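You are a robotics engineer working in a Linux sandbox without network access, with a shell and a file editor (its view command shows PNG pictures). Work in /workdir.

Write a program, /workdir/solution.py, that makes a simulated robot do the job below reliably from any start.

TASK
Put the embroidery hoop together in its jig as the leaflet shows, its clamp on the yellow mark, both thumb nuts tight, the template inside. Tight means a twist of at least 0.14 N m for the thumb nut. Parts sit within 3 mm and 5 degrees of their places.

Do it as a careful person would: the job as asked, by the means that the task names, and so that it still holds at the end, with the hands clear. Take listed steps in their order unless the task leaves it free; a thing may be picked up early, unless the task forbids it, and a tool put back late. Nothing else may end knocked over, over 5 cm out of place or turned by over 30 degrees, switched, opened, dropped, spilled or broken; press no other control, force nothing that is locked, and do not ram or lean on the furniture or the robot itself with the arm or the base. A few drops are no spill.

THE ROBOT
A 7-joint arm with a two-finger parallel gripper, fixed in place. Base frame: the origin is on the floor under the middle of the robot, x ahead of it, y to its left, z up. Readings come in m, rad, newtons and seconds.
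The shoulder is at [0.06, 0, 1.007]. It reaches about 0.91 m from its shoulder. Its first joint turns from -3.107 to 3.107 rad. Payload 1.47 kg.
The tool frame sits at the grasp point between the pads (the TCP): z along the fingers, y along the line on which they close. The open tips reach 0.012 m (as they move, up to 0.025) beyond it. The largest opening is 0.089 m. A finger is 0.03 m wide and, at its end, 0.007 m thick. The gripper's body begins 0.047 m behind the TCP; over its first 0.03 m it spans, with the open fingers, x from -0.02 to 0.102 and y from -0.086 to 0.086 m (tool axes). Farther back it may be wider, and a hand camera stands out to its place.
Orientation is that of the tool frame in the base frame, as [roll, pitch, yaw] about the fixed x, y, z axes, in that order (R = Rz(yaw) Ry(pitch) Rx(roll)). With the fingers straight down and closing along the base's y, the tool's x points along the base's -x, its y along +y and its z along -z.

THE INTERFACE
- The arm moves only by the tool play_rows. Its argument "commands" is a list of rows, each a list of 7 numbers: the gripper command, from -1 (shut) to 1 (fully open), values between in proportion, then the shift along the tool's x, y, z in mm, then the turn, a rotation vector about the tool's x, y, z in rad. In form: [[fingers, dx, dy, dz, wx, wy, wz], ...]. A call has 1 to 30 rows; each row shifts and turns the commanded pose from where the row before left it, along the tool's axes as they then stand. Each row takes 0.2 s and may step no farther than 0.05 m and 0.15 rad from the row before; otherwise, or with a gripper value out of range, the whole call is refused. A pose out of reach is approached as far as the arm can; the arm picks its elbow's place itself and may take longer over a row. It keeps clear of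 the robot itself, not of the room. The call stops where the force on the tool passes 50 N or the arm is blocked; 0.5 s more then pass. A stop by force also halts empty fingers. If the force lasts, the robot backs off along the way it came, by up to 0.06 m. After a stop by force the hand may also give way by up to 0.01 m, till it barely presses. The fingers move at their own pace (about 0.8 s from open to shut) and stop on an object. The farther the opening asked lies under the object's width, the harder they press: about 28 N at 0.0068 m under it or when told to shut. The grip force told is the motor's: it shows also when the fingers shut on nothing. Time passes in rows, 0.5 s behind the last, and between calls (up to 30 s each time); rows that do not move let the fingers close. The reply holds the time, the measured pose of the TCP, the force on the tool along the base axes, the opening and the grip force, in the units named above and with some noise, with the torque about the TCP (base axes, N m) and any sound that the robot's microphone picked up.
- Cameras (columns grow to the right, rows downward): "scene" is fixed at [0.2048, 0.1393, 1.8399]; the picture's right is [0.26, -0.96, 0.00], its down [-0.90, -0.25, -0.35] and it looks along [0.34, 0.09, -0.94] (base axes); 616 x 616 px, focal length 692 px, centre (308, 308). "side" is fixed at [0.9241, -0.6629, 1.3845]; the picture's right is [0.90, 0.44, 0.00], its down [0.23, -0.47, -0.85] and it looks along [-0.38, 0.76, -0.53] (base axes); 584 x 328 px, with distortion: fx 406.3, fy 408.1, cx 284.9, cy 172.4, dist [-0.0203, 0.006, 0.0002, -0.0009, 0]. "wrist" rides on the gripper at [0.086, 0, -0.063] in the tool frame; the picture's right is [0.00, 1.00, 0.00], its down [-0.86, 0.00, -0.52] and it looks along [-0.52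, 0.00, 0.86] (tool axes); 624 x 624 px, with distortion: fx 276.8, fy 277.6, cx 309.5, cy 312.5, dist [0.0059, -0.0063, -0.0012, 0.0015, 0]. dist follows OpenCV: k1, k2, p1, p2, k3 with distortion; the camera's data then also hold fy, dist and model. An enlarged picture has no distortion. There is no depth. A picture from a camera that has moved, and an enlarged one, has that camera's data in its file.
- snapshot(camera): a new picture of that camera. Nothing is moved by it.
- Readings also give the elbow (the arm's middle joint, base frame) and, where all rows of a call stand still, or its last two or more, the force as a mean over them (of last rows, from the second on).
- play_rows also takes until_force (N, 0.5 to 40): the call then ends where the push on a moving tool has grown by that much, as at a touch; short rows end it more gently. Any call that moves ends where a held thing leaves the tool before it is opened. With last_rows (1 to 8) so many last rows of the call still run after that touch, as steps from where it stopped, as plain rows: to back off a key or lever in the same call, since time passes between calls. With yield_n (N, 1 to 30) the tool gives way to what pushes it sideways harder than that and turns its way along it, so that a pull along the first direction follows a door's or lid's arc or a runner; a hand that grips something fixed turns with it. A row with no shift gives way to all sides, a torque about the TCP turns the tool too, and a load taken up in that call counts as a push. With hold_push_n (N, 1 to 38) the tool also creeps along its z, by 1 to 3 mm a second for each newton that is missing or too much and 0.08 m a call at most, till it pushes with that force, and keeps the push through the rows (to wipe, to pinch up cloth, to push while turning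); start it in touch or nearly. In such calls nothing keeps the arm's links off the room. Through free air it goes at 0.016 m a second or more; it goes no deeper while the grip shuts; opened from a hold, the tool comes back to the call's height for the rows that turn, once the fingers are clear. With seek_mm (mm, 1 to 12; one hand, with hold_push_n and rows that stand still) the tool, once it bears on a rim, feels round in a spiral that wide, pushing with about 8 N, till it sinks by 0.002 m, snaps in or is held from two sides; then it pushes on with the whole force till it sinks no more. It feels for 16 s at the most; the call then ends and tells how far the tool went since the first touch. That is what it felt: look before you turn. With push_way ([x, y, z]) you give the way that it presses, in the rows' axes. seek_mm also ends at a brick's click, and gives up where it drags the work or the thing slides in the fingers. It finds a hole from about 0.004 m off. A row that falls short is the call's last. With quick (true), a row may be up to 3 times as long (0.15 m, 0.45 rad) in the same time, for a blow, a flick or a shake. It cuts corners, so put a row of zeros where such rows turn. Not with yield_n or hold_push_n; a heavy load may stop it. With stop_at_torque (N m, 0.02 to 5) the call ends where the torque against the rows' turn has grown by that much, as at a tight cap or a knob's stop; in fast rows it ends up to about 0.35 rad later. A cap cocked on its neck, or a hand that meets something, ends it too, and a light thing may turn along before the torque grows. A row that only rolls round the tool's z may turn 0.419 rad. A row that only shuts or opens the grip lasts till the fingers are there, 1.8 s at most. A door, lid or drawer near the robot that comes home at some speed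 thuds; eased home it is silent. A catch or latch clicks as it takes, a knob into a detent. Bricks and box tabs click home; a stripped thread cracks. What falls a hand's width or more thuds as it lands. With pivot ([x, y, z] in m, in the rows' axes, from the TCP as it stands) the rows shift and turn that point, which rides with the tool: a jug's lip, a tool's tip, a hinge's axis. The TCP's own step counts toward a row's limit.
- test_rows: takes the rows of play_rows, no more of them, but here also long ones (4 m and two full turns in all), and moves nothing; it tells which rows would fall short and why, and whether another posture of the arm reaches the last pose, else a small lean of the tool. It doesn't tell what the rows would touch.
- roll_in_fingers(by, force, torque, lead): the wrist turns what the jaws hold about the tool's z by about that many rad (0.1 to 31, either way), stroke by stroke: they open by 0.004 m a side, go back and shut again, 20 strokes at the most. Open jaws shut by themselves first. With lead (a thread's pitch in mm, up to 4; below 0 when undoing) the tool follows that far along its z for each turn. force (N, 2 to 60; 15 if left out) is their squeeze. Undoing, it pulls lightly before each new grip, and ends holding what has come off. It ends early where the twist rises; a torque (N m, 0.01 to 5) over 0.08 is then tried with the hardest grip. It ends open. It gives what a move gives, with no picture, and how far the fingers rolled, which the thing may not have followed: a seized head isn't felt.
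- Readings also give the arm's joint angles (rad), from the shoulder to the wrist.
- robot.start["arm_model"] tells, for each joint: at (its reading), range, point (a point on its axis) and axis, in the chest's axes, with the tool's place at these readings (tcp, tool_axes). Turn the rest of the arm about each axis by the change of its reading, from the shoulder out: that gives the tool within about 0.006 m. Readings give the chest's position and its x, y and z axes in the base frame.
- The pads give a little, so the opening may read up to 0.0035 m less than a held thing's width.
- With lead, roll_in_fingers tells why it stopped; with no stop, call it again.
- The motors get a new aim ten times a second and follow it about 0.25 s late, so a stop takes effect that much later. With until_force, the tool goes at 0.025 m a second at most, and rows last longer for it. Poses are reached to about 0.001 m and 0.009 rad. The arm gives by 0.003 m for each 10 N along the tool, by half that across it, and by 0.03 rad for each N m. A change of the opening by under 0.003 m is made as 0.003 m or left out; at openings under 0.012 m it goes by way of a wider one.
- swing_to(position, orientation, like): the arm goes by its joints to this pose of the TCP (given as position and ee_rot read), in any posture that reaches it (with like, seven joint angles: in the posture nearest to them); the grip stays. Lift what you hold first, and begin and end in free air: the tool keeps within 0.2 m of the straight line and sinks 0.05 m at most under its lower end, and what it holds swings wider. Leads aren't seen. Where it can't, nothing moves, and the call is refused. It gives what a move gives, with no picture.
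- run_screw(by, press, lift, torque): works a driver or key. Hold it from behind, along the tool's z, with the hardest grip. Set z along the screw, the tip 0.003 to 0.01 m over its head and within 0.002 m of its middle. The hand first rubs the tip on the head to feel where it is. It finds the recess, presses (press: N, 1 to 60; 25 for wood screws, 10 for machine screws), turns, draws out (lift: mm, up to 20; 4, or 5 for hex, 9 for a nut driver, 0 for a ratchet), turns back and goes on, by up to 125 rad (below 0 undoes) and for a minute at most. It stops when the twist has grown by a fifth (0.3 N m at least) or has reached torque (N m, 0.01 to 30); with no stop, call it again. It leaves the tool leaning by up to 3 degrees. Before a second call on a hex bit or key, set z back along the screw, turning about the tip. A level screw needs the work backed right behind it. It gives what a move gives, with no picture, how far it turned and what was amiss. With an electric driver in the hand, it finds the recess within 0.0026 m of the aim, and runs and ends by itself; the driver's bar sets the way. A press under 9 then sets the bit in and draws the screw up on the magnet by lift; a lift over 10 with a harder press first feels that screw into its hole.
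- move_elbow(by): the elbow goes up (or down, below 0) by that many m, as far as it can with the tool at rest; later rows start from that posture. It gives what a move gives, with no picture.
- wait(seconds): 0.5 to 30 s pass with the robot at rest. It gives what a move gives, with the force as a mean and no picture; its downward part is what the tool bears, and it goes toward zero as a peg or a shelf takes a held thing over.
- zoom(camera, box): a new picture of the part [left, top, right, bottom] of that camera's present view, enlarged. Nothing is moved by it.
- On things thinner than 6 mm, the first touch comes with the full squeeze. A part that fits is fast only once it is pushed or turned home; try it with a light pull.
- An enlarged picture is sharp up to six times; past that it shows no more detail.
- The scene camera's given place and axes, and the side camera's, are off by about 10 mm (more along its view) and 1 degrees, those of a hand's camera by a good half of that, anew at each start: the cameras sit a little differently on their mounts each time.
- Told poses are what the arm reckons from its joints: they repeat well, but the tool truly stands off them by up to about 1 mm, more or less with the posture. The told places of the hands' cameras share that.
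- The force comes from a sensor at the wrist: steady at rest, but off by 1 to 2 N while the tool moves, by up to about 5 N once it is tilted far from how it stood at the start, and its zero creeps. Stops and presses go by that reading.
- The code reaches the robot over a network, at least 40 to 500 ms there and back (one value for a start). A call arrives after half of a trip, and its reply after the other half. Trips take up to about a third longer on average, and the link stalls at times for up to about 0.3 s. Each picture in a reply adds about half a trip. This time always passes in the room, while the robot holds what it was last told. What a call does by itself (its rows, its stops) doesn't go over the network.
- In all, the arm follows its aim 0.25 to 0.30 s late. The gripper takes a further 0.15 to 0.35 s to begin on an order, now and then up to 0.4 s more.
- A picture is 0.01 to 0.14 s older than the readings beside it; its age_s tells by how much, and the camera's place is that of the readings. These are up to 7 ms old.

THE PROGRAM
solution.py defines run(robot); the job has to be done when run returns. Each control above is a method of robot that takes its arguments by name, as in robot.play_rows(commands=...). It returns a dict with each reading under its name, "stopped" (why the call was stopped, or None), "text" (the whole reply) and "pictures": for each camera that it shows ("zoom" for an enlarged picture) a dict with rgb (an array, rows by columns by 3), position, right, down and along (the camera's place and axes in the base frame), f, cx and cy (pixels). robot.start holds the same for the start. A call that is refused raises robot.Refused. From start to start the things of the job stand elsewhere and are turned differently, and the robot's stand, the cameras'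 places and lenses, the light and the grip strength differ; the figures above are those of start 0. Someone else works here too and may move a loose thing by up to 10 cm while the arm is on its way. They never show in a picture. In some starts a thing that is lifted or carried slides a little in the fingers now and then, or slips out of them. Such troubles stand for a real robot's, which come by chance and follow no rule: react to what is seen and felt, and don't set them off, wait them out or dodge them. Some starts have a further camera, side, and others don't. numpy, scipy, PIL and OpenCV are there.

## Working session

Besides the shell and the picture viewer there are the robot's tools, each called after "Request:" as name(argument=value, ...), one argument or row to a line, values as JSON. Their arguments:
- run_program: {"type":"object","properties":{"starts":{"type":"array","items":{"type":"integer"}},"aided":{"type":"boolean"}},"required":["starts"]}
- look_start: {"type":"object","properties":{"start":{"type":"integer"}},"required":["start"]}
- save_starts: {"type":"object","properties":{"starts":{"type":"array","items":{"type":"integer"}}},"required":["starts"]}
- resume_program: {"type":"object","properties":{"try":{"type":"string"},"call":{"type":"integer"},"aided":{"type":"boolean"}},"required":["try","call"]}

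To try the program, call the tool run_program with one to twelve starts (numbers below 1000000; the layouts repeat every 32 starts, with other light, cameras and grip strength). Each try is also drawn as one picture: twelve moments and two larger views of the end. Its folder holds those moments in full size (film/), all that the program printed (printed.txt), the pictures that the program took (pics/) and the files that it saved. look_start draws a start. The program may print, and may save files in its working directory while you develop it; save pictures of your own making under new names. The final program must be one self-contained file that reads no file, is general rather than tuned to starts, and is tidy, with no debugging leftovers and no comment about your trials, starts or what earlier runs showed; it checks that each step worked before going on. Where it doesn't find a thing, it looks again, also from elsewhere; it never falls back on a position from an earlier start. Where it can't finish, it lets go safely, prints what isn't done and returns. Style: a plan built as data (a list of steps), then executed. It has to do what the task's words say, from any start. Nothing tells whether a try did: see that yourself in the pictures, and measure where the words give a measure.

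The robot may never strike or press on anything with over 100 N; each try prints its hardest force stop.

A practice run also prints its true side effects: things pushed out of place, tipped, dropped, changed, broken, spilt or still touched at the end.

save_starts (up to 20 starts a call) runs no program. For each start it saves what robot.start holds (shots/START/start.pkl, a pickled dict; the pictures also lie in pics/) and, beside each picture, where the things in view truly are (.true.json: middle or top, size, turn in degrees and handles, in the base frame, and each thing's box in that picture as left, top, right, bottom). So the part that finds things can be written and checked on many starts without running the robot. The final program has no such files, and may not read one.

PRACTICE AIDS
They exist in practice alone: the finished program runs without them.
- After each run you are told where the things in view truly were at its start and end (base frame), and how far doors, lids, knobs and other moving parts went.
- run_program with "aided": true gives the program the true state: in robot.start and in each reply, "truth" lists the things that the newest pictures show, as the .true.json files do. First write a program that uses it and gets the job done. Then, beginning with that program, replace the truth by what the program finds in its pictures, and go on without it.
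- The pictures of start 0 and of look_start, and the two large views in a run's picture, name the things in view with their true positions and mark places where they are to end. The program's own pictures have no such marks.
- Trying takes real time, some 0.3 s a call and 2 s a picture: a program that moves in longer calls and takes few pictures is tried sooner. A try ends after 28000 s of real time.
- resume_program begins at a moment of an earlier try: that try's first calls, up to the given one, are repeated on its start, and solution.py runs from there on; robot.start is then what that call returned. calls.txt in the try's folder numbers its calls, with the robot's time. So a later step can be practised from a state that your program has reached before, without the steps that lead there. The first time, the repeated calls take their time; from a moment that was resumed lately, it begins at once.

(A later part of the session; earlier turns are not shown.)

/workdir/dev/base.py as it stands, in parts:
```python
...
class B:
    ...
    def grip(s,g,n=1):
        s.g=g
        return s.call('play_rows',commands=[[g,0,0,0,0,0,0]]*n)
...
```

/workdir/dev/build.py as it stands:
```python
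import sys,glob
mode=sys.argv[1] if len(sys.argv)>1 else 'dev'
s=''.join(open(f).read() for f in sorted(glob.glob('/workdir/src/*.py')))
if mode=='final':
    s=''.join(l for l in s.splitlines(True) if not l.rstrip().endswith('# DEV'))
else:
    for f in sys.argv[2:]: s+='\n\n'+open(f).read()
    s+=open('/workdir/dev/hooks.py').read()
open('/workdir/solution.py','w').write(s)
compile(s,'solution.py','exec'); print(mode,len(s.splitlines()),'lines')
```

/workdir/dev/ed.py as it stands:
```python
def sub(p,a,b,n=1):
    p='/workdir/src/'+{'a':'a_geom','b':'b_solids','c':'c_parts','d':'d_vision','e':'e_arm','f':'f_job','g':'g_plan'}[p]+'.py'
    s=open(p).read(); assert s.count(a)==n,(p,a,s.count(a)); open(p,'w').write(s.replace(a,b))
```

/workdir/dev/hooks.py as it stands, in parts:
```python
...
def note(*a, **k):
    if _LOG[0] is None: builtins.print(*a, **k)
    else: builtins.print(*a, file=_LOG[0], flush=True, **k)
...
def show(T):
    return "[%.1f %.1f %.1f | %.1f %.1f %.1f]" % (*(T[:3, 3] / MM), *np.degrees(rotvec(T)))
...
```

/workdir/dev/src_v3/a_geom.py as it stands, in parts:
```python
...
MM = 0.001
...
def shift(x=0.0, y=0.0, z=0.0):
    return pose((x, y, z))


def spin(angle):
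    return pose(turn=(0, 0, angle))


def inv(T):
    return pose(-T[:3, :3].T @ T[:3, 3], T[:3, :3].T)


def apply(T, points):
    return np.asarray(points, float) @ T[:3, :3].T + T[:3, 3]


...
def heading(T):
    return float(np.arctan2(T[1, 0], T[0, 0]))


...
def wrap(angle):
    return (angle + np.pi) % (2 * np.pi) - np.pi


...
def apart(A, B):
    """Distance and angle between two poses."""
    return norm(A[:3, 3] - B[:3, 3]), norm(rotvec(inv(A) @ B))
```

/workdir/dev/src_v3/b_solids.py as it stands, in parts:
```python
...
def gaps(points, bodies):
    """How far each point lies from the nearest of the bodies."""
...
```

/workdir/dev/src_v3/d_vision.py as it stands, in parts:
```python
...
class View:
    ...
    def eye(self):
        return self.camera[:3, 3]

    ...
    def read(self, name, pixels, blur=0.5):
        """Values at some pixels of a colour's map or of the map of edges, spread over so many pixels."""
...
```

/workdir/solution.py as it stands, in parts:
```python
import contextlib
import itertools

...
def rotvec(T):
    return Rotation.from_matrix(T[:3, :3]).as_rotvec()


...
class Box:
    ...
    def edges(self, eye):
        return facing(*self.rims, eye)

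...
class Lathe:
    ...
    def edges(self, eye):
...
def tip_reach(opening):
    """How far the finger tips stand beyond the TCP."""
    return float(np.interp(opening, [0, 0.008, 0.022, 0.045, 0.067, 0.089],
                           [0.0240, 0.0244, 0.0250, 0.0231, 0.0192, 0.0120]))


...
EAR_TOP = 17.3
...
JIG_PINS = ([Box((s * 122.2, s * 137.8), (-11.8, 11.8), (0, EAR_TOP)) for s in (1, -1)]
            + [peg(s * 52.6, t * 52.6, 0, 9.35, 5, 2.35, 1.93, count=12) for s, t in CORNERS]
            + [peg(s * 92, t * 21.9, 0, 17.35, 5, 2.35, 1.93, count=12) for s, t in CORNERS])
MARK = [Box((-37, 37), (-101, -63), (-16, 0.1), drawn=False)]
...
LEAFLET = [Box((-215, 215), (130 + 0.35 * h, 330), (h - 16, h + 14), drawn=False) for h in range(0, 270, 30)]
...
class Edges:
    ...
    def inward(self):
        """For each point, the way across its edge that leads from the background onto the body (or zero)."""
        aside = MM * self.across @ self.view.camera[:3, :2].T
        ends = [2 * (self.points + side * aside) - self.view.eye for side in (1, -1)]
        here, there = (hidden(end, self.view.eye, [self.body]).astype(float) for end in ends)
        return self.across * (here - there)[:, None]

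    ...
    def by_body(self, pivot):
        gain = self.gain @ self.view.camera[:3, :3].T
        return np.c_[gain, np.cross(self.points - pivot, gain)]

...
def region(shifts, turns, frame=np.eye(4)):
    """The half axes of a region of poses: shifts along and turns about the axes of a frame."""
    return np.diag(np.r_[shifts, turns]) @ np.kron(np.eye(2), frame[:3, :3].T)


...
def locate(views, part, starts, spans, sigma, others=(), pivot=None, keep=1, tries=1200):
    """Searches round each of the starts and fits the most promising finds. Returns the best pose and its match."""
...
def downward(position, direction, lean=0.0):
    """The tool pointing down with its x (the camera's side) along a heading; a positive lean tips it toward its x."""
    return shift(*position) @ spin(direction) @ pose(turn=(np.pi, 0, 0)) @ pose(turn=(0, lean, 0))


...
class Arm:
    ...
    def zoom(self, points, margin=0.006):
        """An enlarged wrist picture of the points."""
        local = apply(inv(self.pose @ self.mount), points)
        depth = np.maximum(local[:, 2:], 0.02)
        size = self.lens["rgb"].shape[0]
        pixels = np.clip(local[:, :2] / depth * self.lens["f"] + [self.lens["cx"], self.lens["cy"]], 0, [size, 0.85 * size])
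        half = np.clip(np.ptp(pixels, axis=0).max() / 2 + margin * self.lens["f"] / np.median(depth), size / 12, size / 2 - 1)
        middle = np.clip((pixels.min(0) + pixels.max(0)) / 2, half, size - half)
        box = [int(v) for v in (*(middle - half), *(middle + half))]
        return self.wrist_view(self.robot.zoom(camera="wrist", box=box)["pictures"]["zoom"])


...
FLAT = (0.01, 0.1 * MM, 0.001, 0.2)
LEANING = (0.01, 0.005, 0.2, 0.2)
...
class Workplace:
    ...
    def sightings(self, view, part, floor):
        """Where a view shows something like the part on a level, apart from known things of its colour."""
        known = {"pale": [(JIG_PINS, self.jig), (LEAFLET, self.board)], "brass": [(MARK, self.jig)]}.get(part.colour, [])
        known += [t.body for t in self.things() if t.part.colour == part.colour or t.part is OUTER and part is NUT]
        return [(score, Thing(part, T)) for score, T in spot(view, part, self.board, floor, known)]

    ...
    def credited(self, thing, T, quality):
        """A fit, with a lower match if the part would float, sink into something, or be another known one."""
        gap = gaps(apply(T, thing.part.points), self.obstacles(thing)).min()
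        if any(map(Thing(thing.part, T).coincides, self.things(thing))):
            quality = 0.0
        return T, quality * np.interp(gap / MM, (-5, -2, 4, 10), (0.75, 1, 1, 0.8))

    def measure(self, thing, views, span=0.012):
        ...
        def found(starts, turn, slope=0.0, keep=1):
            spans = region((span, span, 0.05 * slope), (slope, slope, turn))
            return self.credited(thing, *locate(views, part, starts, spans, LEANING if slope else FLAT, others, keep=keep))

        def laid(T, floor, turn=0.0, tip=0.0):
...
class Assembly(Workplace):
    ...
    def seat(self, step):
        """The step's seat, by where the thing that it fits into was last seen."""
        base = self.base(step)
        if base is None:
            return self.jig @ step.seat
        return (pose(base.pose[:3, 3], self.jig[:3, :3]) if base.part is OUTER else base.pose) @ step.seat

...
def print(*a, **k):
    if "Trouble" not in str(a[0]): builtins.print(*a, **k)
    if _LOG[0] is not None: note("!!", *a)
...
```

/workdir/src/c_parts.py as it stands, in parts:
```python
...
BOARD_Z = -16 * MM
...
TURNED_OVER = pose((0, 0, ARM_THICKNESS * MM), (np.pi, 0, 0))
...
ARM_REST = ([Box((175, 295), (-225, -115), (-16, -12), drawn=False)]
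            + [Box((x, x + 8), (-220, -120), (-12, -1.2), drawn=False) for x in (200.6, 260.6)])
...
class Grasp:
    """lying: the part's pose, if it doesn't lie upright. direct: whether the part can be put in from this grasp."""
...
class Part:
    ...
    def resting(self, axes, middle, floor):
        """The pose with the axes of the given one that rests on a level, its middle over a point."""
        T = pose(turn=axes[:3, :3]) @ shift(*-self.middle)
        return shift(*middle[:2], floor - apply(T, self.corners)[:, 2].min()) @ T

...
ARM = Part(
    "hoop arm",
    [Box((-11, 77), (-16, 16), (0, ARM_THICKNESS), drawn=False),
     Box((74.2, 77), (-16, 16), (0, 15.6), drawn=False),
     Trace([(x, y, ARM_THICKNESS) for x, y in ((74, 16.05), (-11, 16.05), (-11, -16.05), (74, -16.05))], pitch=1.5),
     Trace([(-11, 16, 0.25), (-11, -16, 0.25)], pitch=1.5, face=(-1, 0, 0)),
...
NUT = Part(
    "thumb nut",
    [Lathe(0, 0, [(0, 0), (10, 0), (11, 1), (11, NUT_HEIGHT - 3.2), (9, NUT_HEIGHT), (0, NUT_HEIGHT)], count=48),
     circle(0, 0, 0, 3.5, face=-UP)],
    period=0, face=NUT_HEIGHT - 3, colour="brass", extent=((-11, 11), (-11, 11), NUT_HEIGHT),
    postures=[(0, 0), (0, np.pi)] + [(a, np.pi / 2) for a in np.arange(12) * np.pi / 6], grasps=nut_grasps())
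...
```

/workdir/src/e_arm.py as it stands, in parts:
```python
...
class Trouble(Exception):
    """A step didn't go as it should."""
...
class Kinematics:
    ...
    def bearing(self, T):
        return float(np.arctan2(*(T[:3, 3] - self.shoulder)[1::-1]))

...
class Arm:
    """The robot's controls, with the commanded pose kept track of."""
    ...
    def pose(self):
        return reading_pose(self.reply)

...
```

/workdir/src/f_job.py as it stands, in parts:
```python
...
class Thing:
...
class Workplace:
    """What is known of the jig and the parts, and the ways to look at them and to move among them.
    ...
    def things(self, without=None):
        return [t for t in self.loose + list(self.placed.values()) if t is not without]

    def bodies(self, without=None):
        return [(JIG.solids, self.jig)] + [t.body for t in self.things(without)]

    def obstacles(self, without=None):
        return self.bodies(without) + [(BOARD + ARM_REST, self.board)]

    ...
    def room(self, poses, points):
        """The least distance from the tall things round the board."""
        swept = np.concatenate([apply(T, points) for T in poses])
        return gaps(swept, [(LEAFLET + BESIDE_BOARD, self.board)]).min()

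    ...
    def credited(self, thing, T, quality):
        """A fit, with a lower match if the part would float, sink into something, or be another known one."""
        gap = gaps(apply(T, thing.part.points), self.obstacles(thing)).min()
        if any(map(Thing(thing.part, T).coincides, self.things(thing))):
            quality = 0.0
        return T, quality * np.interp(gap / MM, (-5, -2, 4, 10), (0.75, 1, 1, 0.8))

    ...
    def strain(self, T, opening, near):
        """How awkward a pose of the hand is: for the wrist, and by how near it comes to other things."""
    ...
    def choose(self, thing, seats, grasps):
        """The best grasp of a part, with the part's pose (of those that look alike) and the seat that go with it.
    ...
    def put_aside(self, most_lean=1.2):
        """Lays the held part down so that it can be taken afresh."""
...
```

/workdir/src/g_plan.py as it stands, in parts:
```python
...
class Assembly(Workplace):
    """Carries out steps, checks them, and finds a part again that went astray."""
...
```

```bash
cd /workdir; cat > /tmp/e.py <<'EOF'
exec(open('/workdir/dev/ed.py').read())
sub('f','''        """A fit, with a lower match if the part would float, sink into something, or be another known one."""
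        gap = gaps(apply(T, thing.part.points), self.obstacles(thing)).min()
        if any(map(Thing(thing.part, T).coincides, self.things(thing))):
            quality = 0.0
        return T,''','''        """A fit, with a lower match if the part would float or sink into something, and with none
        if it would be another known one, stand on edge or lie in the things round the board."""
        guess = Thing(thing.part, T)
        on_edge = thing.part is not NUT and abs(T[2, 2]) < 0.4
        if on_edge or any(map(guess.coincides, self.things(thing))) or self.room([T], [thing.part.middle]) < -0.01:
            return T, 0.0
        gap = gaps(apply(T, thing.part.points), self.obstacles(thing)).min()
        return T,''')
EOF
python /tmp/e.py
cat > dev/torture5.py <<'EOF'
# ---- practice only: lay an arm upside down again and again, and see it turned back
MOST_TRIES = 30
_plan0, _pick0, _call0 = plan, Workplace.pick, Arm.call
def plan(): return [_plan0()[2]]
SCRIPT = ["top", "top+turn", "drag", "top"]
STATE = {"turn": False}
def _call(self, control, **a):
    if self.reply["time"] > 800: raise RuntimeError("time cap")
    return _call0(self, control, **a)
Arm.call = _call
def _pick(self, thing, seats):
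    upright = thing.pose[2, 2] > 0.9
    if not upright and not STATE["turn"]: return _pick0(self, thing, seats)
    if upright and not SCRIPT: raise RuntimeError("script done")
    kind = SCRIPT.pop(0) if upright else "turn"
    STATE["turn"] = kind == "top+turn"
    note("-- forced", kind)
    rng = np.random.default_rng(int(self.arm.reply["time"] * 100))
    keep = ARM.grasps
    on_top = pose((0, 0, 1.6 * MM), (0, -0.145, 0)) @ TURNED_OVER
    if kind == "drag":
        ARM.grasps = []
        try: return _pick0(self, thing, seats)
        finally: ARM.grasps = keep
    if kind == "turn":
        options = [(Grasp(60, 0, 1.5, s * np.pi / 2, 32, 0, play=10, lying=on_top, direct=False), on_top) for s in (1, -1)]
    else:
        options = [(Grasp(x, 0, z, -np.pi / 2, 32, l, play=10, direct=False, cost=10 * (l + 0.45) * 2), pose(turn=(0, -1.2 + l, 0)))
                   for x, z in ((41, -7.5), (66, 1), (56, 1), (45, 1), (44, -3)) for l in (-0.45, -0.35)]
        options += [(Grasp(x, 0, z, np.pi / 2, 32, l, play=10, direct=False, cost=10), pose(turn=(0, -1.2 - 0.45, 0)))
                   for x, z in ((41, -7.5), (66, 1), (56, 1), (45, 1), (44, -3)) for l in (0.7,)]
    ARM.grasps = [g for g, _ in options]
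    try:
        grasp, _, _ = self.choose(thing, [], ARM.grasps)
        if grasp is None:
            note("-- not possible; laying it elsewhere"); ARM.grasps = keep
            if upright: SCRIPT.insert(0, kind)
            STATE["turn"] = False
            _pick0(self, thing, []); lying = np.eye(4); kind = "about"
        else:
            ARM.grasps = [grasp]
            _pick0(self, thing, [])
            lying = next(L for g, L in options if g is grasp)
    finally: ARM.grasps = keep
    near = self.obstacles()
    places = [self.board @ ARM.resting(spin(t) @ lying, (x, y), BOARD_Z) for x in np.arange(-0.2, 0.15, 0.04) for y in (-0.15, -0.185, -0.215) for t in np.arange(0, 6.2, np.pi / 6)]
    def cost(T):
        free = gaps(apply(T @ shift(z=3 * MM), ARM.points), self.bodies() + [(ARM_REST, self.board)]).min()
        above = shift(z=0.005) @ T @ inv(self.grip)
        wish = 3 * abs(wrap(heading(T) - self.kinematics.bearing(T) - np.pi)) if kind == "turn" else 3 * abs(wrap(heading(T) - self.kinematics.bearing(T))) if kind == "about" else 0.1 * apart(self.arm.aim, above)[1]
        return self.strain(above, self.arm.opening + 0.008, near) + 100 * max(0, 0.035 - free) + wish + 0.2 * rng.random()
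    T = min(places, key=cost)
    note("-- lay", round(cost(T), 2), show(inv(self.board) @ T))
    self.free_place = lambda *a: T @ inv(self.grip)
    try: self.put_aside()
    finally: del self.free_place
    raise Trouble("laid down on purpose")
Workplace.pick = _pick
Assembly.true_up = lambda self: False
_survey0 = Workplace.survey
Workplace.survey = lambda self, wanted, *a: _survey0(self, [s.part for s in _plan0()], *a)
EOF
python dev/build.py dev dev/torture5.py; cat dev/hooks.py | head -60
```

```text
dev 2094 lines


# ================= development hooks =================
import pickle, traceback, time, os, builtins
np.set_printoptions(suppress=True, linewidth=200, precision=4)
_N = [0]
DRAW = True
_LOG = [None]
def note(*a, **k):
    if _LOG[0] is None: builtins.print(*a, **k)
    else: builtins.print(*a, file=_LOG[0], flush=True, **k)
def print(*a, **k):
    if "Trouble" not in str(a[0]): builtins.print(*a, **k)
    if _LOG[0] is not None: note("!!", *a)
def show(T):
    return "[%.1f %.1f %.1f | %.1f %.1f %.1f]" % (*(T[:3, 3] / MM), *np.degrees(rotvec(T)))
def draw(tag, views, bodies, others=()):
    if not DRAW: return ""
    ims = []
    for v in views:
        im = np.ascontiguousarray(v.rgb[..., ::-1])
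        for sol, T in bodies:
            e = Edges(v, sol, T, [b for b in list(bodies) + list(others) if b[0] is not sol or b[1] is not T])
            for p, s in zip(e.pixels, e.outline):
                cv2.circle(im, tuple((p * 16).astype(int).tolist()), 14, (0, 0, 255) if s else (255, 255, 0), -1, cv2.LINE_AA, 4)
        ims.append(cv2.resize(im, (624, 624)))
    _N[0] += 1
    cv2.imwrite("ov_%03d.jpg" % _N[0], np.hstack(ims), [cv2.IMWRITE_JPEG_QUALITY, 85])
    return "ov%d" % _N[0]
def versus(job, part, T):
    """the nearest true thing of that kind, and the call's number"""
    log = getattr(job.arm.robot, "log", None)
    if not log or _LOG[0] is None: return ""
    true = [x for x in log[-1][2].get("truth", []) if part.name in x["name"] and "centre" in x]
    if not true: return "#%d" % (len(log) - 1)
    m = apply(T, part.middle)
    x = min(true, key=lambda x: norm(m - x["centre"]))
    return "#%d err %.0f tilt %.0f/%s" % (len(log) - 1, norm(m - x["centre"]) / MM, np.degrees(tilt(T)), x.get("tilt"))
class _Logged:
    def __init__(self, robot):
        self._r, self.start, self.Refused, self.log = robot, robot.start, robot.Refused, []
        self.log.append(("start", {}, self._pack(robot.start)))
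    def _pack(self, r):
        r = dict(r)
        r["pictures"] = {k: dict(p, rgb=cv2.imencode(".jpg", np.ascontiguousarray(p["rgb"]), [cv2.IMWRITE_JPEG_QUALITY, 97, cv2.IMWRITE_JPEG_SAMPLING_FACTOR, cv2.IMWRITE_JPEG_SAMPLING_FACTOR_444])[1]) for k, p in r.get("pictures", {}).items()}
        return r
    def __getattr__(self, name):
        def call(**k):
            r = getattr(self._r, name)(**k)
            self.log.append((name, k, self._pack(r)))
            t = r.get("text", "")
            if (r.get("stopped") and "force on the tool changed" not in r["stopped"]) or name == "roll_in_fingers" or "sound" in t or "heard" in t:
                note("   <%d %s> %s" % (len(self.log) - 1, name, " / ".join(l for l in t.split("\n") if not l.startswith(("position", "ee_rot", "joint", "elbow", "chest", "mean", "grasp")))[:400]))
            return r
        return call
_run = run
def run(robot):
    robot = _Logged(robot)
    _LOG[0] = open("log.txt", "w")
    t = time.process_time()
```

Request:
run_program(
  starts=[44,34],
  aided=true,
)

```text
start 44: the program ran to its end; ended at 674 s after 329 calls; force stops 0; side effects: none; picture: runs/022_start44/film.png
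truly, at the start (base frame, m): outer ring middle [0.407, 0.115, 0.751], turned 112.0 degrees; inner ring middle [0.627, -0.495, 0.761], turned 3.0 degrees; hoop arm middle [0.354, -0.395, 0.769], turned -90.0 degrees; hoop arm middle [0.416, -0.395, 0.769], turned -90.0 degrees; centring template middle [0.655, 0.122, 0.76], turned -96.0 degrees; thumb nut middle [0.41, -0.111, 0.754], turned 113.0 degrees; thumb nut middle [0.391, -0.252, 0.754], turned 115.0 degrees; purple banded cone middle [0.443, 0.277, 0.787], turned -150.0 degrees; orange banded cone middle [0.365, 0.277, 0.787], turned 70.0 degrees; order label middle [0.565, 0.325, 0.815], turned -90.0 degrees; teal banded cone middle [0.443, 0.355, 0.787], turned 140.0 degrees; pink banded cone middle [0.365, 0.355, 0.787], turned 0.0 degrees; label feeder middle [0.591, 0.325, 0.777], turned -90.0 degrees; order carton right wall middle [0.455, 0.495, 0.744], turned to 2.0 degrees (shut 90.0, open 0.0); order carton right bottom flap middle [0.36, 0.495, 0.744], turned to -0.0 degrees (shut 90.0, open 0.0); order carton back wall middle [0.455, 0.525, 0.751], turned to 178.0 degrees (shut 90.0, open 0.0)
truly, at the end (base frame, m): outer ring middle [0.407, 0.115, 0.751], turned 112.0 degrees; inner ring middle [0.627, -0.495, 0.761], turned 3.0 degrees; hoop arm middle [0.354, -0.395, 0.769], turned -90.0 degrees; hoop arm middle [0.313, -0.295, 0.745], turned -151.0 degrees; centring template middle [0.655, 0.122, 0.76], turned -96.0 degrees; thumb nut middle [0.409, -0.11, 0.754], turned 112.0 degrees; thumb nut middle [0.391, -0.254, 0.754], turned 120.0 degrees; arm rest middle [0.385, -0.395, 0.753], turned -90.0 degrees; hoop jig middle [0.553, -0.16, 0.763], turned -90.0 degrees; hoop board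 middle [0.585, -0.16, 0.743], turned -90.0 degrees
truly, parts that move: order carton right wall turns from 90 (shut) to 0 (open) degrees: 2 at the start, 2 to 2 on the way, 2 at the end; order carton right bottom flap turns from 90 (shut) to 0 (open) degrees: -0 at the start, -0 to -0 on the way, -0 at the end; order carton back wall turns from 90 (shut) to 0 (open) degrees: 178 at the start, 178 to 178 on the way, 178 at the end
Traceback (most recent call last):
  File "solution.py", line 2082, in run
    _run(robot)
    ~~~~^^^^^^^
  File "solution.py", line 1952, in run
    job.carry_out(steps)
    ~~~~~~~~~~~~~^^^^^^^
  File "solution.py", line 2091, in _carry_out
    _carry(self, steps)
    ~~~~~~^^^^^^^^^^^^^
  File "solution.py", line 1916, in carry_out
    self.do(waiting[0], [step.part for step in waiting])
    ~~~~~~~^^^^^^^^^^^^^^^^^^^^^^^^^^^^^^^^^^^^^^^^^^^^^
  File "solution.py", line 1794, in do
    seat = self.pick(thing, [free @ turn for turn in step.turns])
  File "solution.py", line 1973, in _pick
    if upright and not SCRIPT: raise RuntimeError("script done")
                               ^^^^^^^^^^^^^^^^^^^^^^^^^^^^^^^^^
RuntimeError: script done

calls 330 cpu 168

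start 34: the program ran to its end; ended at 622 s after 278 calls; force stops 0; side effects: none; picture: runs/022_start34/film.png
truly, at the start (base frame, m): outer ring middle [0.285, 0.256, 0.751], turned 32.0 degrees; inner ring middle [0.892, 0.032, 0.761], turned -162.0 degrees; hoop arm middle [0.636, -0.064, 0.769], turned -45.0 degrees; hoop arm middle [0.68, -0.021, 0.769], turned -45.0 degrees; centring template middle [0.487, 0.541, 0.76], turned 23.0 degrees; thumb nut middle [0.404, 0.12, 0.754], turned -97.0 degrees; thumb nut middle [0.378, 0.466, 0.754], turned 143.0 degrees; purple banded cone middle [0.224, 0.474, 0.787], turned -105.0 degrees; order label middle [0.276, 0.594, 0.815], turned -45.0 degrees; orange banded cone middle [0.168, 0.419, 0.787], turned 115.0 degrees; label feeder middle [0.294, 0.612, 0.777], turned -45.0 degrees; teal banded cone middle [0.168, 0.529, 0.787], turned -175.0 degrees; hoop jig middle [0.61, 0.242, 0.763], turned -45.0 degrees; hoop board middle [0.633, 0.265, 0.743], turned -45.0 degrees; leaflet middle [0.773, 0.406, 0.879], turned -45.0 degrees
truly, at the end (base frame, m): outer ring middle [0.285, 0.256, 0.751], turned 32.0 degrees; inner ring middle [0.892, 0.032, 0.761], turned -162.0 degrees; hoop arm middle [0.638, -0.069, 0.769], turned -44.0 degrees; hoop arm middle [0.593, 0.013, 0.758], turned -83.0 degrees; centring template middle [0.487, 0.541, 0.76], turned 23.0 degrees; thumb nut middle [0.404, 0.12, 0.754], turned -97.0 degrees; thumb nut middle [0.378, 0.466, 0.754], turned 143.0 degrees; arm rest middle [0.658, -0.042, 0.753], turned -45.0 degrees; hoop jig middle [0.61, 0.242, 0.763], turned -45.0 degrees; hoop board middle [0.633, 0.265, 0.743], turned -45.0 degrees;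 leaflet middle [0.773, 0.406, 0.879], turned -45.0 degrees
Traceback (most recent call last):
  File "solution.py", line 2082, in run
    _run(robot)
    ~~~~^^^^^^^
  File "solution.py", line 1952, in run
    job.carry_out(steps)
    ~~~~~~~~~~~~~^^^^^^^
  File "solution.py", line 2091, in _carry_out
    _carry(self, steps)
    ~~~~~~^^^^^^^^^^^^^
  File "solution.py", line 1916, in carry_out
    self.do(waiting[0], [step.part for step in waiting])
    ~~~~~~~^^^^^^^^^^^^^^^^^^^^^^^^^^^^^^^^^^^^^^^^^^^^^
  File "solution.py", line 1794, in do
    seat = self.pick(thing, [free @ turn for turn in step.turns])
  File "solution.py", line 1973, in _pick
    if upright and not SCRIPT: raise RuntimeError("script done")
                               ^^^^^^^^^^^^^^^^^^^^^^^^^^^^^^^^^
RuntimeError: script done

calls 279 cpu 160
```

```bash
cd /workdir; for r in 022_start44 022_start34; do echo "#### $r"; grep -v "^survey" runs/$r/log.txt | cut -c1-190; done
```

```text
#### 022_start44
jig [ 0.5546 -0.1606  0.7621] -90.15 mount [ 84.6   0.7 -62.1] [0.88, 0.89, 0.84, 0.84, 0.83, 0.83]
== the right arm on its ear 35.6
-- forced top
choose hoop arm 21.85 [76.5 0.0 29.1 | 175.5 0.0 -40.2] rolls 0.68 False
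choose hoop arm 21.85 [76.5 0.0 29.1 | 175.5 0.0 -40.2] rolls 0.68 False
measure hoop arm 0.98 [201.5 -138.5 -1.1 | 0.0 0.0 0.0] [0.98, 0.88] #34 err 1 tilt 0/0 ov1
measure hoop arm 0.96 [201.7 -138.5 -1.1 | -0.0 -0.0 -0.0] [0.96, 0.74] #39 err 1 tilt 0/0 ov2
shut hoop arm 0.032 27.4 [-0.7, -0.6, 0.5] [-0.2 0.2 -0.2 | 0.0 -0.1 -0.1]
grip hoop arm [0.96] change [-0.7 -0.6 0.1 | 0.1 0.0 0.3] w 0.032 ov3
-- lay 1.46 [129.2 -220.3 -3.8 | -24.7 -92.2 -22.8]
!! Trouble: laid down on purpose
measure hoop arm 1.0 [117.6 -212.8 -11.1 | -44.9 -165.9 -3.5] [0.79, 1.0] #61 err 1 tilt 172/171 ov4
== the right arm on its ear 116.2
choose hoop arm 25.67 [76.3 0.0 -17.8 | 0.0 -34.1 -0.0] rolls -1.63 False
measure hoop arm 1.0 [117.5 -212.9 -11.3 | -45.0 -165.8 -3.5] [1.0, 0.82] #66 err 1 tilt 172/171 ov5
measure hoop arm 0.98 [118.0 -213.0 -11.4 | -44.9 -165.8 -3.6] [0.98, 0.0] #71 err 1 tilt 171/171 ov6
shut hoop arm 0.032 28.0 [2.7, -0.5, 8.2] [0.1 0.9 -0.7 | -0.1 -0.0 0.2]
grip hoop arm [0.97] change [-1.2 -0.6 -0.7 | -0.1 -0.5 1.2] w 0.032 ov7
place 1.29 2.55 [40.3 -151.0 -4.9 | -21.9 -75.3 -25.2] [-1.1129  0.5163  0.      2.084   0.909   1.5169 -2.6874]
measure hoop arm 0.94 [41.5 -171.9 -15.8 | 1.6 0.2 -24.1] [0.94, 0.71] #98 err 1 tilt 2/0 ov8
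== the right arm on its ear 188.5
-- forced top+turn
-- not possible; laying it elsewhere
choose hoop arm 26.39 [75.5 0.0 28.7 | 127.3 127.3 0.0] rolls -0.33 False
measure hoop arm 0.94 [41.7 -171.4 -15.8 | 1.5 0.2 -24.5] [0.94, 0.72] #103 err 1 tilt 2/0 ov9
measure hoop arm 0.96 [41.3 -171.7 -16.1 | -0.0 -0.0 -24.2] [0.96, 0.7] #108 err 1 tilt 0/0 ov10
shut hoop arm 0.0029 24.7 [0.3, -0.4, 0.0] [-0.2 -0.1 -0.5 | 0.2 -0.1 0.0]
grip hoop arm [0.94] change [-0.1 0.9 0.4 | 0.1 0.1 -0.3] w 0.0029 ov11
-- lay 0.53 [-16.5 -213.6 -16.0 | 0.0 0.0 60.0]
!! Trouble: laid down on purpose
measure hoop arm 1.0 [-16.1 -213.8 -15.8 | -0.5 -0.5 59.8] [1.0, 0.71] #132 err 1 tilt 1/0 ov12
== the right arm on its ear 256.4
-- forced top+turn
choose hoop arm 22.74 [76.5 0.0 29.1 | 175.5 0.0 -40.2] rolls 0.05 False
choose hoop arm 22.74 [76.5 0.0 29.1 | 175.5 0.0 -40.2] rolls 0.05 False
measure hoop arm 0.98 [-15.9 -213.5 -15.9 | -0.5 -0.5 59.9] [0.98, 0.66] #138 err 1 tilt 1/0 ov13
measure hoop arm 0.96 [-15.9 -213.5 -15.9 | -0.5 -0.4 59.9] [0.96, 0.53] #143 err 1 tilt 1/0 ov14
shut hoop arm 0.032 27.7 [-1.0, -2.2, -0.2] [0.4 0.6 -0.5 | 0.4 -0.3 0.2]
grip hoop arm [0.95] change [-0.3 0.2 -0.1 | 0.6 -0.1 -0.4] w 0.032 ov15
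-- lay 1.46 [34.7 -140.8 -3.8 | 94.9 -54.8 87.7]
!! Trouble: laid down on purpose
measure hoop arm 0.99 [42.2 -154.2 -11.5 | 151.8 -88.3 11.5] [0.82, 0.99] #164 err 1 tilt 171/171 ov16
== the right arm on its ear 321.6
-- forced turn
choose hoop arm 21.0 [62.8 0.0 -12.3 | 13.0 0.0 -179.5] rolls -1.19 False
choose hoop arm 21.0 [62.8 0.0 -12.3 | 13.0 0.0 -179.5] rolls -1.19 False
measure hoop arm 1.0 [41.9 -154.1 -11.4 | 151.8 -88.2 11.6] [1.0, 0.9] #169 err 1 tilt 171/171 ov17
measure hoop arm 1.0 [41.9 -154.1 -11.3 | 151.7 -88.2 11.6] [1.0, 0.95] #174 err 1 tilt 171/171 ov18
shut hoop arm 0.032 28.0 [-0.1, -0.7, -0.1] [-0.3 -0.4 -0.5 | 0.2 0.0 -0.2]
grip hoop arm [0.99] change [-0.5 0.8 0.3 | -0.2 0.3 -0.3] w 0.032 ov19
-- lay 1.22 [16.9 -155.7 1.4 | 86.3 -149.6 6.3]
!! Trouble: laid down on purpose
measure hoop arm 0.99 [16.0 -156.5 -11.4 | 85.1 -149.8 6.4] [0.83, 0.99] #198 err 1 tilt 171/171 ov20
== the right arm on its ear 390.4
choose hoop arm 35.62 [66.7 0.0 -13.6 | 26.5 0.0 -178.0] rolls 0.07 False
measure hoop arm 1.0 [16.0 -156.4 -11.3 | 85.2 -149.8 6.4] [1.0, 0.85] #203 err 1 tilt 171/171 ov21
measure hoop arm 1.0 [15.9 -156.2 -11.3 | 85.2 -149.8 6.4] [1.0, 0.95] #208 err 1 tilt 171/171 ov22
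shut hoop arm 0.032 27.7 [0.4, -0.4, 0.1] [0.4 -0.3 -1.1 | 0.0 -0.2 -0.2]
grip hoop arm [0.99] change [-0.0 0.3 -0.0 | 0.9 0.0 -0.0] w 0.032 ov23
place 1.86 3.43 [-12.8 -144.2 54.9 | -146.9 34.9 71.2] [-1.045   0.6289  0.      2.1042  0.9102  1.4389 -2.8152]
measure hoop arm 0.99 [-47.6 -114.5 -11.3 | 169.8 -50.1 12.7] [0.84, 0.99] #231 err 0 tilt 171/171 ov24
jig again 0.83 [-0.1 0.3 0.1 | 0.0 -0.0 -0.0] ov25
== the right arm on its ear 482.9
choose hoop arm 23.2 [73.8 0.0 -14.6 | 0.0 -34.1 -0.0] rolls 1.68 False
measure hoop arm 1.0 [-47.3 -114.8 -11.3 | 169.9 -50.0 12.7] [1.0, 0.84] #240 err 1 tilt 171/171 ov26
measure hoop arm 0.94 [-47.5 -114.6 -11.2 | 169.8 -50.1 12.7] [0.94, 0.0] #245 err 0 tilt 171/171 ov27
shut hoop arm 0.032 28.0 [0.1, -0.4, 0.2] [-0.4 0.0 -0.7 | -0.2 0.0 -0.0]
grip hoop arm [0.94] change [-0.1 -0.1 0.2 | 0.1 0.0 0.2] w 0.032 ov28
place 1.35 2.55 [39.8 -149.5 -5.1 | 96.1 -26.7 120.8] [ 0.0469  0.5359  0.      2.063  -0.8916  1.5261  2.7007]
measure hoop arm 0.97 [41.4 -146.4 -15.7 | -0.1 -0.8 159.1] [0.97, 0.71] #269 err 1 tilt 1/0 ov29
jig again 0.83 [-0.1 0.2 0.1 | 0.0 -0.0 0.0] ov30
== the right arm on its ear 557.6
-- forced drag
drag 0.6943796825327379 [ 14. -24.   0.] [10.5 -134.7 11.3 | 155.8 90.2 0.0]
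measure hoop arm 1.0 [41.6 -146.2 -15.8 | -0.1 -0.8 159.1] [1.0, 0.67] #277 err 1 tilt 1/0 ov31
drag from [0.2 0.5 0.1 | -0.2 -0.2 0.1] [0.5, -0.7, 0.3]
drag pressed [0.2 0.5 0.2 | -0.2 -0.2 0.1] [-0.7, -0.3, 2.7]
drag to [-12.3 23.6 -0.1 | -0.2 -0.2 -0.0] [0.4, 0.1, 3.3]
!! Trouble: the fingers don't get round the hoop arm
measure hoop arm 0.99 [53.9 -166.5 -15.8 | -0.2 -0.4 158.0] [0.99, 0.71] #293 err 1 tilt 0/0 ov32
== the right arm on its ear 594.0
-- forced top
choose hoop arm 23.07 [76.5 0.0 29.1 | 175.5 0.0 -40.2] rolls -1.56 False
choose hoop arm 23.07 [76.5 0.0 29.1 | 175.5 0.0 -40.2] rolls -1.56 False
measure hoop arm 0.98 [54.3 -166.7 -15.7 | -0.3 -0.3 158.0] [0.98, 0.66] #299 err 1 tilt 0/0 ov33
measure hoop arm 0.94 [54.0 -166.6 -15.9 | -0.2 -0.3 158.0] [0.94, 0.55] #304 err 1 tilt 0/0 ov34
shut hoop arm 0.032 28.0 [1.5, -1.3, -1.1] [-0.5 0.0 0.1 | -0.1 -0.0 -0.1]
grip hoop arm [0.93] change [-0.7 -0.0 -0.1 | 0.4 -0.1 0.1] w 0.032 ov35
-- lay 1.28 [114.7 -205.8 -3.8 | 94.9 -54.8 87.7]
!! Trouble: laid down on purpose
measure hoop arm 0.98 [119.4 -212.3 -11.9 | 153.2 -90.2 6.3] [0.83, 0.98] #329 err 1 tilt 175/175 ov36
== the right arm on its ear 661.9
!! Traceback (most recent call last):
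  File "solution.py", line 2082, in run
    _run(robot)
    ~~~~^^^^^^^
  File "solution.py", line 1952, in run
    job.carry_out(steps)
    ~~~~~~~~~~~~~^^^^^^^
  File "solution.py", line 2091, in _carry_out
    _carry(self, steps)
    ~~~~~~^^^^^^^^^^^^^
  File "solution.py", line 1916, in carry_out
    self.do(waiting[0], [step.part for step in waiting])
    ~~~~~~~^^^^^^^^^^^^^^^^^^^^^^^^^^^^^^^^^^^^^^^^^^^^^
  File "solution.py", line 1794, in do
    seat = self.pick(thing, [free @ turn for turn in step.turns])
  File "solution.py", line 1973, in _pick
    if upright and not SCRIPT: raise RuntimeError("script done")
                               ^^^^^^^^^^^^^^^^^^^^^^^^^^^^^^^^^
RuntimeError: script done

!! calls 330 cpu 168
#### 022_start34
jig [0.6119 0.2432 0.7617] -44.95 mount [ 92.6   1.9 -68.6] [0.81, 0.84, 0.81, 0.85, 0.83, 0.9]
== the right arm on its ear 36.7
-- forced top
choose hoop arm 23.45 [74.3 0.0 28.7 | 177.3 0.0 -31.3] rolls 0.71 False
choose hoop arm 23.45 [74.3 0.0 28.7 | 177.3 0.0 -31.3] rolls 0.71 False
measure hoop arm 0.99 [201.2 -139.5 -1.2 | 0.0 -0.0 0.0] [0.99, 0.94] #34 err 1 tilt 0/0 ov1
measure hoop arm 0.94 [200.7 -139.3 -1.1 | 0.0 -0.0 0.1] [0.94, 0.81] #39 err 1 tilt 0/0 ov2
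shut hoop arm 0.032 25.8 [-0.1, -0.1, 0.0] [-0.3 -0.4 -0.4 | 0.0 0.1 -0.1]
grip hoop arm [0.93] change [0.3 -0.1 -0.3 | -0.1 -0.2 0.5] w 0.032 ov3
-- lay 0.74 [126.3 -153.7 -5.0 | -23.2 -86.6 -23.7]
!! Trouble: laid down on purpose
measure hoop arm 0.96 [100.8 -146.1 -16.0 | -0.0 -1.0 168.5] [0.96, 0.69] #63 err 1 tilt 1/0 ov4
== the right arm on its ear 123.6
-- forced top+turn
choose hoop arm 23.34 [66.5 0.0 29.1 | 175.5 0.0 -40.2] rolls -1.9 False
choose hoop arm 23.34 [66.5 0.0 29.1 | 175.5 0.0 -40.2] rolls -1.9 False
measure hoop arm 0.97 [100.7 -146.0 -16.0 | -0.0 -1.0 168.5] [0.97, 0.66] #69 err 1 tilt 1/0 ov5
measure hoop arm 0.92 [101.5 -146.2 -15.9 | -0.1 -0.9 168.5] [0.92, 0.58] #74 err 2 tilt 1/0 ov6
shut hoop arm 0.032 25.8 [0.0, 0.0, -0.1] [-0.1 0.2 0.7 | 0.2 -0.4 0.1]
grip hoop arm [0.94] change [0.4 -0.6 -0.7 | 0.4 -0.2 0.4] w 0.032 ov7
-- lay 0.61 [110.8 -144.7 -3.8 | 115.1 -30.9 106.4]
!! Trouble: laid down on purpose
measure hoop arm 0.99 [110.7 -148.1 -10.3 | 168.1 -48.8 18.4] [0.85, 0.99] #98 err 1 tilt 167/167 ov8
== the right arm on its ear 198.0
-- forced turn
choose hoop arm 20.18 [62.8 0.0 -12.3 | 0.0 -8.3 -0.0] rolls 1.36 False
choose hoop arm 20.18 [62.8 0.0 -12.3 | 0.0 -8.3 -0.0] rolls 1.36 False
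measure hoop arm 1.0 [110.6 -148.0 -10.5 | 168.1 -48.8 18.4] [1.0, 0.83] #103 err 1 tilt 167/167 ov9
measure hoop arm 1.0 [110.4 -147.9 -10.5 | 168.1 -48.8 18.4] [1.0, 0.82] #108 err 1 tilt 167/167 ov10
shut hoop arm 0.032 25.5 [0.2, 0.2, -0.4] [0.3 -0.5 -0.5 | -0.0 -0.4 0.2]
grip hoop arm [0.98] change [-0.4 -0.4 0.3 | 0.6 -0.0 -0.1] w 0.032 ov11
-- lay 3.15 [113.8 -215.0 1.4 | -0.0 -171.7 -0.0]
!! Trouble: laid down on purpose
measure hoop arm 0.99 [113.9 -213.8 -11.1 | 1.6 -171.6 -0.3] [0.79, 0.99] #133 err 0 tilt 172/171 ov12
== the right arm on its ear 271.9
choose hoop arm 23.84 [73.8 0.0 -14.6 | 0.0 -34.1 -0.0] rolls -2.23 False
measure hoop arm 1.0 [114.3 -213.6 -11.2 | 1.6 -171.4 -0.3] [1.0, 0.81] #138 err 1 tilt 171/171 ov13
measure hoop arm 0.96 [113.9 -213.8 -11.3 | 1.6 -171.3 -0.2] [0.96, 0.0] #143 err 1 tilt 171/171 ov14
shut hoop arm 0.032 26.0 [-0.4, -0.1, 0.1] [0.7 -0.2 0.3 | -0.1 0.1 0.3]
grip hoop arm [0.95] change [-0.5 -0.3 0.3 | 0.2 0.2 0.0] w 0.032 ov15
place 0.81 2.54 [120.3 -150.3 -5.2 | -20.4 -75.1 -25.3] [-0.3376  0.9445  0.      1.3407  0.8977  1.7283 -2.4476]
measure hoop arm 0.94 [124.5 -157.9 -13.9 | 1.5 -5.0 -36.7] [0.94, 0.94] #168 err 1 tilt 5/5 ov16
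== the right arm on its ear 350.1
-- forced drag
drag 0.0004256392931717112 [-7. 27.  0.] [150.1 -177.7 16.5 | 166.3 68.8 0.0]
measure hoop arm 0.93 [124.5 -158.1 -14.0 | 1.5 -5.0 -36.7] [0.93, 0.97] #172 err 1 tilt 5/5 ov17
drag from [-0.3 0.6 -0.0 | 0.4 -0.1 0.0] [-0.6, -0.2, 1.0]
drag pressed [-0.2 0.5 0.3 | 0.3 0.1 0.1] [-0.1, -0.7, 2.1]
drag to [13.2 -23.1 1.0 | 0.3 0.0 0.0] [-0.6, -1.1, 2.2]
!! Trouble: the fingers don't get round the hoop arm
measure hoop arm 0.92 [116.9 -131.8 -13.8 | -0.1 -3.7 -36.6] [0.92, 0.91] #188 err 1 tilt 4/4 ov18
== the right arm on its ear 403.7
-- forced top
choose hoop arm 22.0 [66.5 0.0 29.1 | 175.5 0.0 -40.2] rolls 1.42 False
choose hoop arm 22.0 [66.5 0.0 29.1 | 175.5 0.0 -40.2] rolls 1.42 False
measure hoop arm 0.97 [116.7 -131.4 -14.7 | 1.4 -4.3 -36.5] [0.97, 0.88] #193 err 0 tilt 4/4 ov19
measure hoop arm 0.97 [116.3 -131.2 -14.6 | 1.5 -4.3 -36.6] [0.97, 0.74] #198 err 0 tilt 4/4 ov20
shut hoop arm 0.032 25.3 [0.1, -0.4, 0.0] [-0.0 -0.5 -0.1 | 0.0 -0.4 0.1]
grip hoop arm [0.97] change [-0.3 0.9 0.4 | -0.0 0.3 -0.2] w 0.032 ov21
-- lay 0.79 [129.2 -155.3 -3.8 | -24.7 -92.2 -22.8]
!! Trouble: laid down on purpose
measure hoop arm 0.97 [116.4 -147.0 -11.3 | -42.9 -166.2 -3.6] [0.81, 0.97] #221 err 1 tilt 171/171 ov22
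== the right arm on its ear 477.7
drag 0.0028936117172714184 [-14. -24.   0.] [86.8 -130.6 18.9 | 166.3 68.8 0.0]
measure hoop arm 0.97 [116.4 -146.9 -11.3 | -42.9 -166.2 -3.6] [0.97, 0.75] #225 err 1 tilt 171/171 ov23
drag from [-0.3 0.1 -0.5 | 0.0 -0.2 -0.2] [0.1, -0.1, 0.3]
drag pressed [-0.3 0.1 -0.2 | 0.0 -0.2 -0.2] [-1.0, -0.1, 3.0]
drag to [-25.5 7.2 -0.2 | 0.2 0.1 -0.2] [1.6, 0.9, 2.7]
!! Trouble: the fingers don't get round the hoop arm
measure hoop arm 0.99 [103.7 -168.0 -11.1 | -40.4 -166.7 -3.2] [0.82, 0.99] #241 err 1 tilt 171/171 ov24
== the right arm on its ear 532.6
choose hoop arm 22.98 [73.8 0.0 -14.6 | 0.0 -34.1 -0.0] rolls -1.64 False
measure hoop arm 1.0 [103.7 -168.3 -11.2 | -40.4 -166.7 -3.2] [1.0, 0.82] #246 err 1 tilt 171/171 ov25
measure hoop arm 0.97 [104.1 -168.1 -11.4 | -40.4 -166.7 -3.2] [0.97, 0.05] #251 err 1 tilt 171/171 ov26
shut hoop arm 0.032 25.4 [0.4, 0.2, 0.0] [0.4 -0.2 -0.6 | -0.3 0.1 -0.0]
grip hoop arm [0.96] change [-0.3 -0.1 -0.1 | 0.1 0.0 -0.1] w 0.032 ov27
place 0.8 2.55 [120.3 -150.4 -5.2 | -20.6 -75.2 -25.3] [-0.3389  0.9441  0.      1.3413  0.8983  1.7277 -2.4488]
measure hoop arm 0.98 [124.8 -155.9 -14.0 | 1.2 -4.5 -37.5] [0.98, 0.95] #278 err 1 tilt 5/5 ov28
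== the right arm on its ear 610.2
!! Traceback (most recent call last):
  File "solution.py", line 2082, in run
    _run(robot)
    ~~~~^^^^^^^
  File "solution.py", line 1952, in run
    job.carry_out(steps)
    ~~~~~~~~~~~~~^^^^^^^
  File "solution.py", line 2091, in _carry_out
    _carry(self, steps)
    ~~~~~~^^^^^^^^^^^^^
  File "solution.py", line 1916, in carry_out
    self.do(waiting[0], [step.part for step in waiting])
    ~~~~~~~^^^^^^^^^^^^^^^^^^^^^^^^^^^^^^^^^^^^^^^^^^^^^
  File "solution.py", line 1794, in do
    seat = self.pick(thing, [free @ turn for turn in step.turns])
  File "solution.py", line 1973, in _pick
    if upright and not SCRIPT: raise RuntimeError("script done")
                               ^^^^^^^^^^^^^^^^^^^^^^^^^^^^^^^^^
RuntimeError: script done

!! calls 279 cpu 160
```

```bash
cd /workdir; python dev/build.py final; awk 'length>120 {print FILENAME": "FNR": "length": "$0}' solution.py; python -m pyflakes solution.py 2>&1 | head; python - <<'EOF'
import ast,re,collections
s=open('/workdir/solution.py').read()
t=ast.parse(s)
names=collections.Counter(re.findall(r'[A-Za-z_][A-Za-z_0-9]*',re.sub(r'""".*?"""','',s,flags=re.S)))
for n in ast.walk(t):
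    if isinstance(n,(ast.FunctionDef,ast.ClassDef)) and names[n.name]<2: print('unused def',n.name)
    if isinstance(n,ast.Name) and isinstance(n.ctx,ast.Store) and names[n.id]<2: print('unused',n.id,n.lineno)
    if isinstance(n,ast.Attribute) and isinstance(n.ctx,ast.Store) and names[n.attr]<2: print('unused attr',n.attr)
for f in ast.walk(t):
    if isinstance(f,ast.FunctionDef):
        st={x.id for x in ast.walk(f) if isinstance(x,ast.Name) and isinstance(x.ctx,ast.Store)}|{a.arg for a in f.args.args}
        ld={x.id for x in ast.walk(f) if isinstance(x,ast.Name) and isinstance(x.ctx,ast.Load)}
        u=st-ld-{'_','self'}
        if u: print(f.name,u)
EOF
```

```text
final 1936 lines
solution.py: 410: 125:                for y in (0, 10, -10) for tip_z in (4.5, 8) for closing in (0, np.pi) for lean in (0, 0.15, -0.15, 0.3, -0.3)]
solution.py: 658: 122:         self.arms, self.inward, self.gain = edges.points[keep] - centre, edges.inward()[keep], edges.by_body(centre)[keep]
solution.py: 804: 121:         return np.concatenate([np.r_[e[:3, 3] / MM, rotvec(e) / 0.006] for e in errors] + [x[4:7] / 0.01, x[7:] / 0.012])
solution.py: 1128: 124:         pixels = np.clip(local[:, :2] / depth * self.lens["f"] + [self.lens["cx"], self.lens["cy"]], 0, [size, 0.85 * size])
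solution.py: 1129: 126:         half = np.clip(np.ptp(pixels, axis=0).max() / 2 + margin * self.lens["f"] / np.median(depth), size / 12, size / 2 - 1)
solution.py: 1319: 121:         known = {"pale": [(JIG_PINS, self.jig), (LEAFLET, self.board)], "brass": [(MARK, self.jig)]}.get(part.colour, [])
solution.py: 1357: 123:             return self.credited(thing, *locate(views, part, starts, spans, LEANING if slope else FLAT, others, keep=keep))
solution.py: 1400: 121:         seen = [f for view in views for floor in (BOARD_Z, 0.0, EAR_TOP * MM) for f in self.sightings(view, part, floor)]
solution.py: 1496: 122:         options = [(way, downward(top, a) @ shift(x, y, -tip_reach(0))) for way in sorted(0.028 * ways, key=hindrance)[:4]
solution.py: 1585: 140:         up = apply(pose(turn=(0, lean - np.clip(lean, -0.3, min(most_lean, 0.7) if part is NUT else most_lean), 0)), up) @ self.grip[:3, :3]
python3.13: No module named pyflakes
unused def run
cuts {'eye'}
```

```bash
cd /workdir; cat > /tmp/e.py <<'EOF'
exec(open('/workdir/dev/ed.py').read())
sub('a','import contextlib\n','''"""Puts the embroidery hoop together in its jig.

The jig and the parts are described as simple solids, and their edges are fitted to the pictures of the
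hand's camera, whose mount is first measured on the jig. plan() lists the leaflet's steps. For each, the part
is found, taken, measured again in the fingers, lowered by feel and then checked in its seat. A part that
slips, falls or is moved is looked for and taken again. At the end the whole hoop is checked once more.
"""
import contextlib
''')
sub('c','''               for y in (0, 10, -10) for tip_z in (4.5, 8) for closing in (0, np.pi) for lean in (0, 0.15, -0.15, 0.3, -0.3)]''',
'''               for y in (0, 10, -10) for tip_z in (4.5, 8) for closing in (0, np.pi)
               for lean in (0, 0.15, -0.15, 0.3, -0.3)]''')
sub('d','''        self.arms, self.inward, self.gain = edges.points[keep] - centre, edges.inward()[keep], edges.by_body(centre)[keep]
''','''        self.arms = edges.points[keep] - centre
        self.inward, self.gain = edges.inward()[keep], edges.by_body(centre)[keep]
''')
sub('d','''        return np.concatenate([np.r_[e[:3, 3] / MM, rotvec(e) / 0.006] for e in errors] + [x[4:7] / 0.01, x[7:] / 0.012])
''','''        change = [x[4:7] / 0.01, x[7:] / 0.012]
        return np.concatenate([np.r_[e[:3, 3] / MM, rotvec(e) / 0.006] for e in errors] + change)
''')
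sub('e','''        size = self.lens["rgb"].shape[0]
        pixels = np.clip(local[:, :2] / depth * self.lens["f"] + [self.lens["cx"], self.lens["cy"]], 0, [size, 0.85 * size])
        half = np.clip(np.ptp(pixels, axis=0).max() / 2 + margin * self.lens["f"] / np.median(depth), size / 12, size / 2 - 1)
''','''        size, f = self.lens["rgb"].shape[0], self.lens["f"]
        pixels = np.clip(local[:, :2] / depth * f + [self.lens["cx"], self.lens["cy"]], 0, [size, 0.85 * size])
        half = np.clip(np.ptp(pixels, axis=0).max() / 2 + margin * f / np.median(depth), size / 12, size / 2 - 1)
''')
sub('f','''        known = {"pale": [(JIG_PINS, self.jig), (LEAFLET, self.board)], "brass": [(MARK, self.jig)]}.get(part.colour, [])
        known += [t.body''','''        fixed = {"pale": [(JIG_PINS, self.jig), (LEAFLET, self.board)], "brass": [(MARK, self.jig)]}
        known = fixed.get(part.colour, [])
        known += [t.body''')
sub('f','''            spans = region((span, span, 0.05 * slope), (slope, slope, turn))
            return self.credited(thing, *locate(views, part, starts, spans, LEANING if slope else FLAT, others, keep=keep))
''','''            spans, sigma = region((span, span, 0.05 * slope), (slope, slope, turn)), LEANING if slope else FLAT
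            return self.credited(thing, *locate(views, part, starts, spans, sigma, others, keep=keep))
''')
sub('f','''        seen = [f for view in views for floor in (BOARD_Z, 0.0, EAR_TOP * MM) for f in self.sightings(view, part, floor)]
''','''        floors = (BOARD_Z, 0.0, EAR_TOP * MM)
        seen = [f for view in views for floor in floors for f in self.sightings(view, part, floor)]
''')
sub('f','''        options = [(way, downward(top, a) @ shift(x, y, -tip_reach(0))) for way in sorted(0.028 * ways, key=hindrance)[:4]
                   for a in angles[::2] for x, y in ((0, 0), (0.012, 0), (-0.012, 0), (0, 0.006), (0, -0.006))]
''','''        options = [(way, downward(top, a) @ shift(x, y, -tip_reach(0)))
                   for way in sorted(0.028 * ways, key=hindrance)[:4] for a in angles[::2]
                   for x, y in ((0, 0), (0.012, 0), (-0.012, 0), (0, 0.006), (0, -0.006))]
''')
sub('f','''        up = apply(pose(turn=(0, lean - np.clip(lean, -0.3, min(most_lean, 0.7) if part is NUT else most_lean), 0)), up) @ self.grip[:3, :3]
''','''        short = lean - np.clip(lean, -0.3, min(most_lean, 0.7) if part is NUT else most_lean)
        up = apply(pose(turn=(0, short, 0)), up) @ self.grip[:3, :3]
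''')
EOF
python /tmp/e.py; python dev/build.py final; awk 'length>120 {print FILENAME": "FNR": "length": "$0}' solution.py; python dev/build.py dev; cp -r src dev/src_v4
```

```text
final 1950 lines
dev 2045 lines
```

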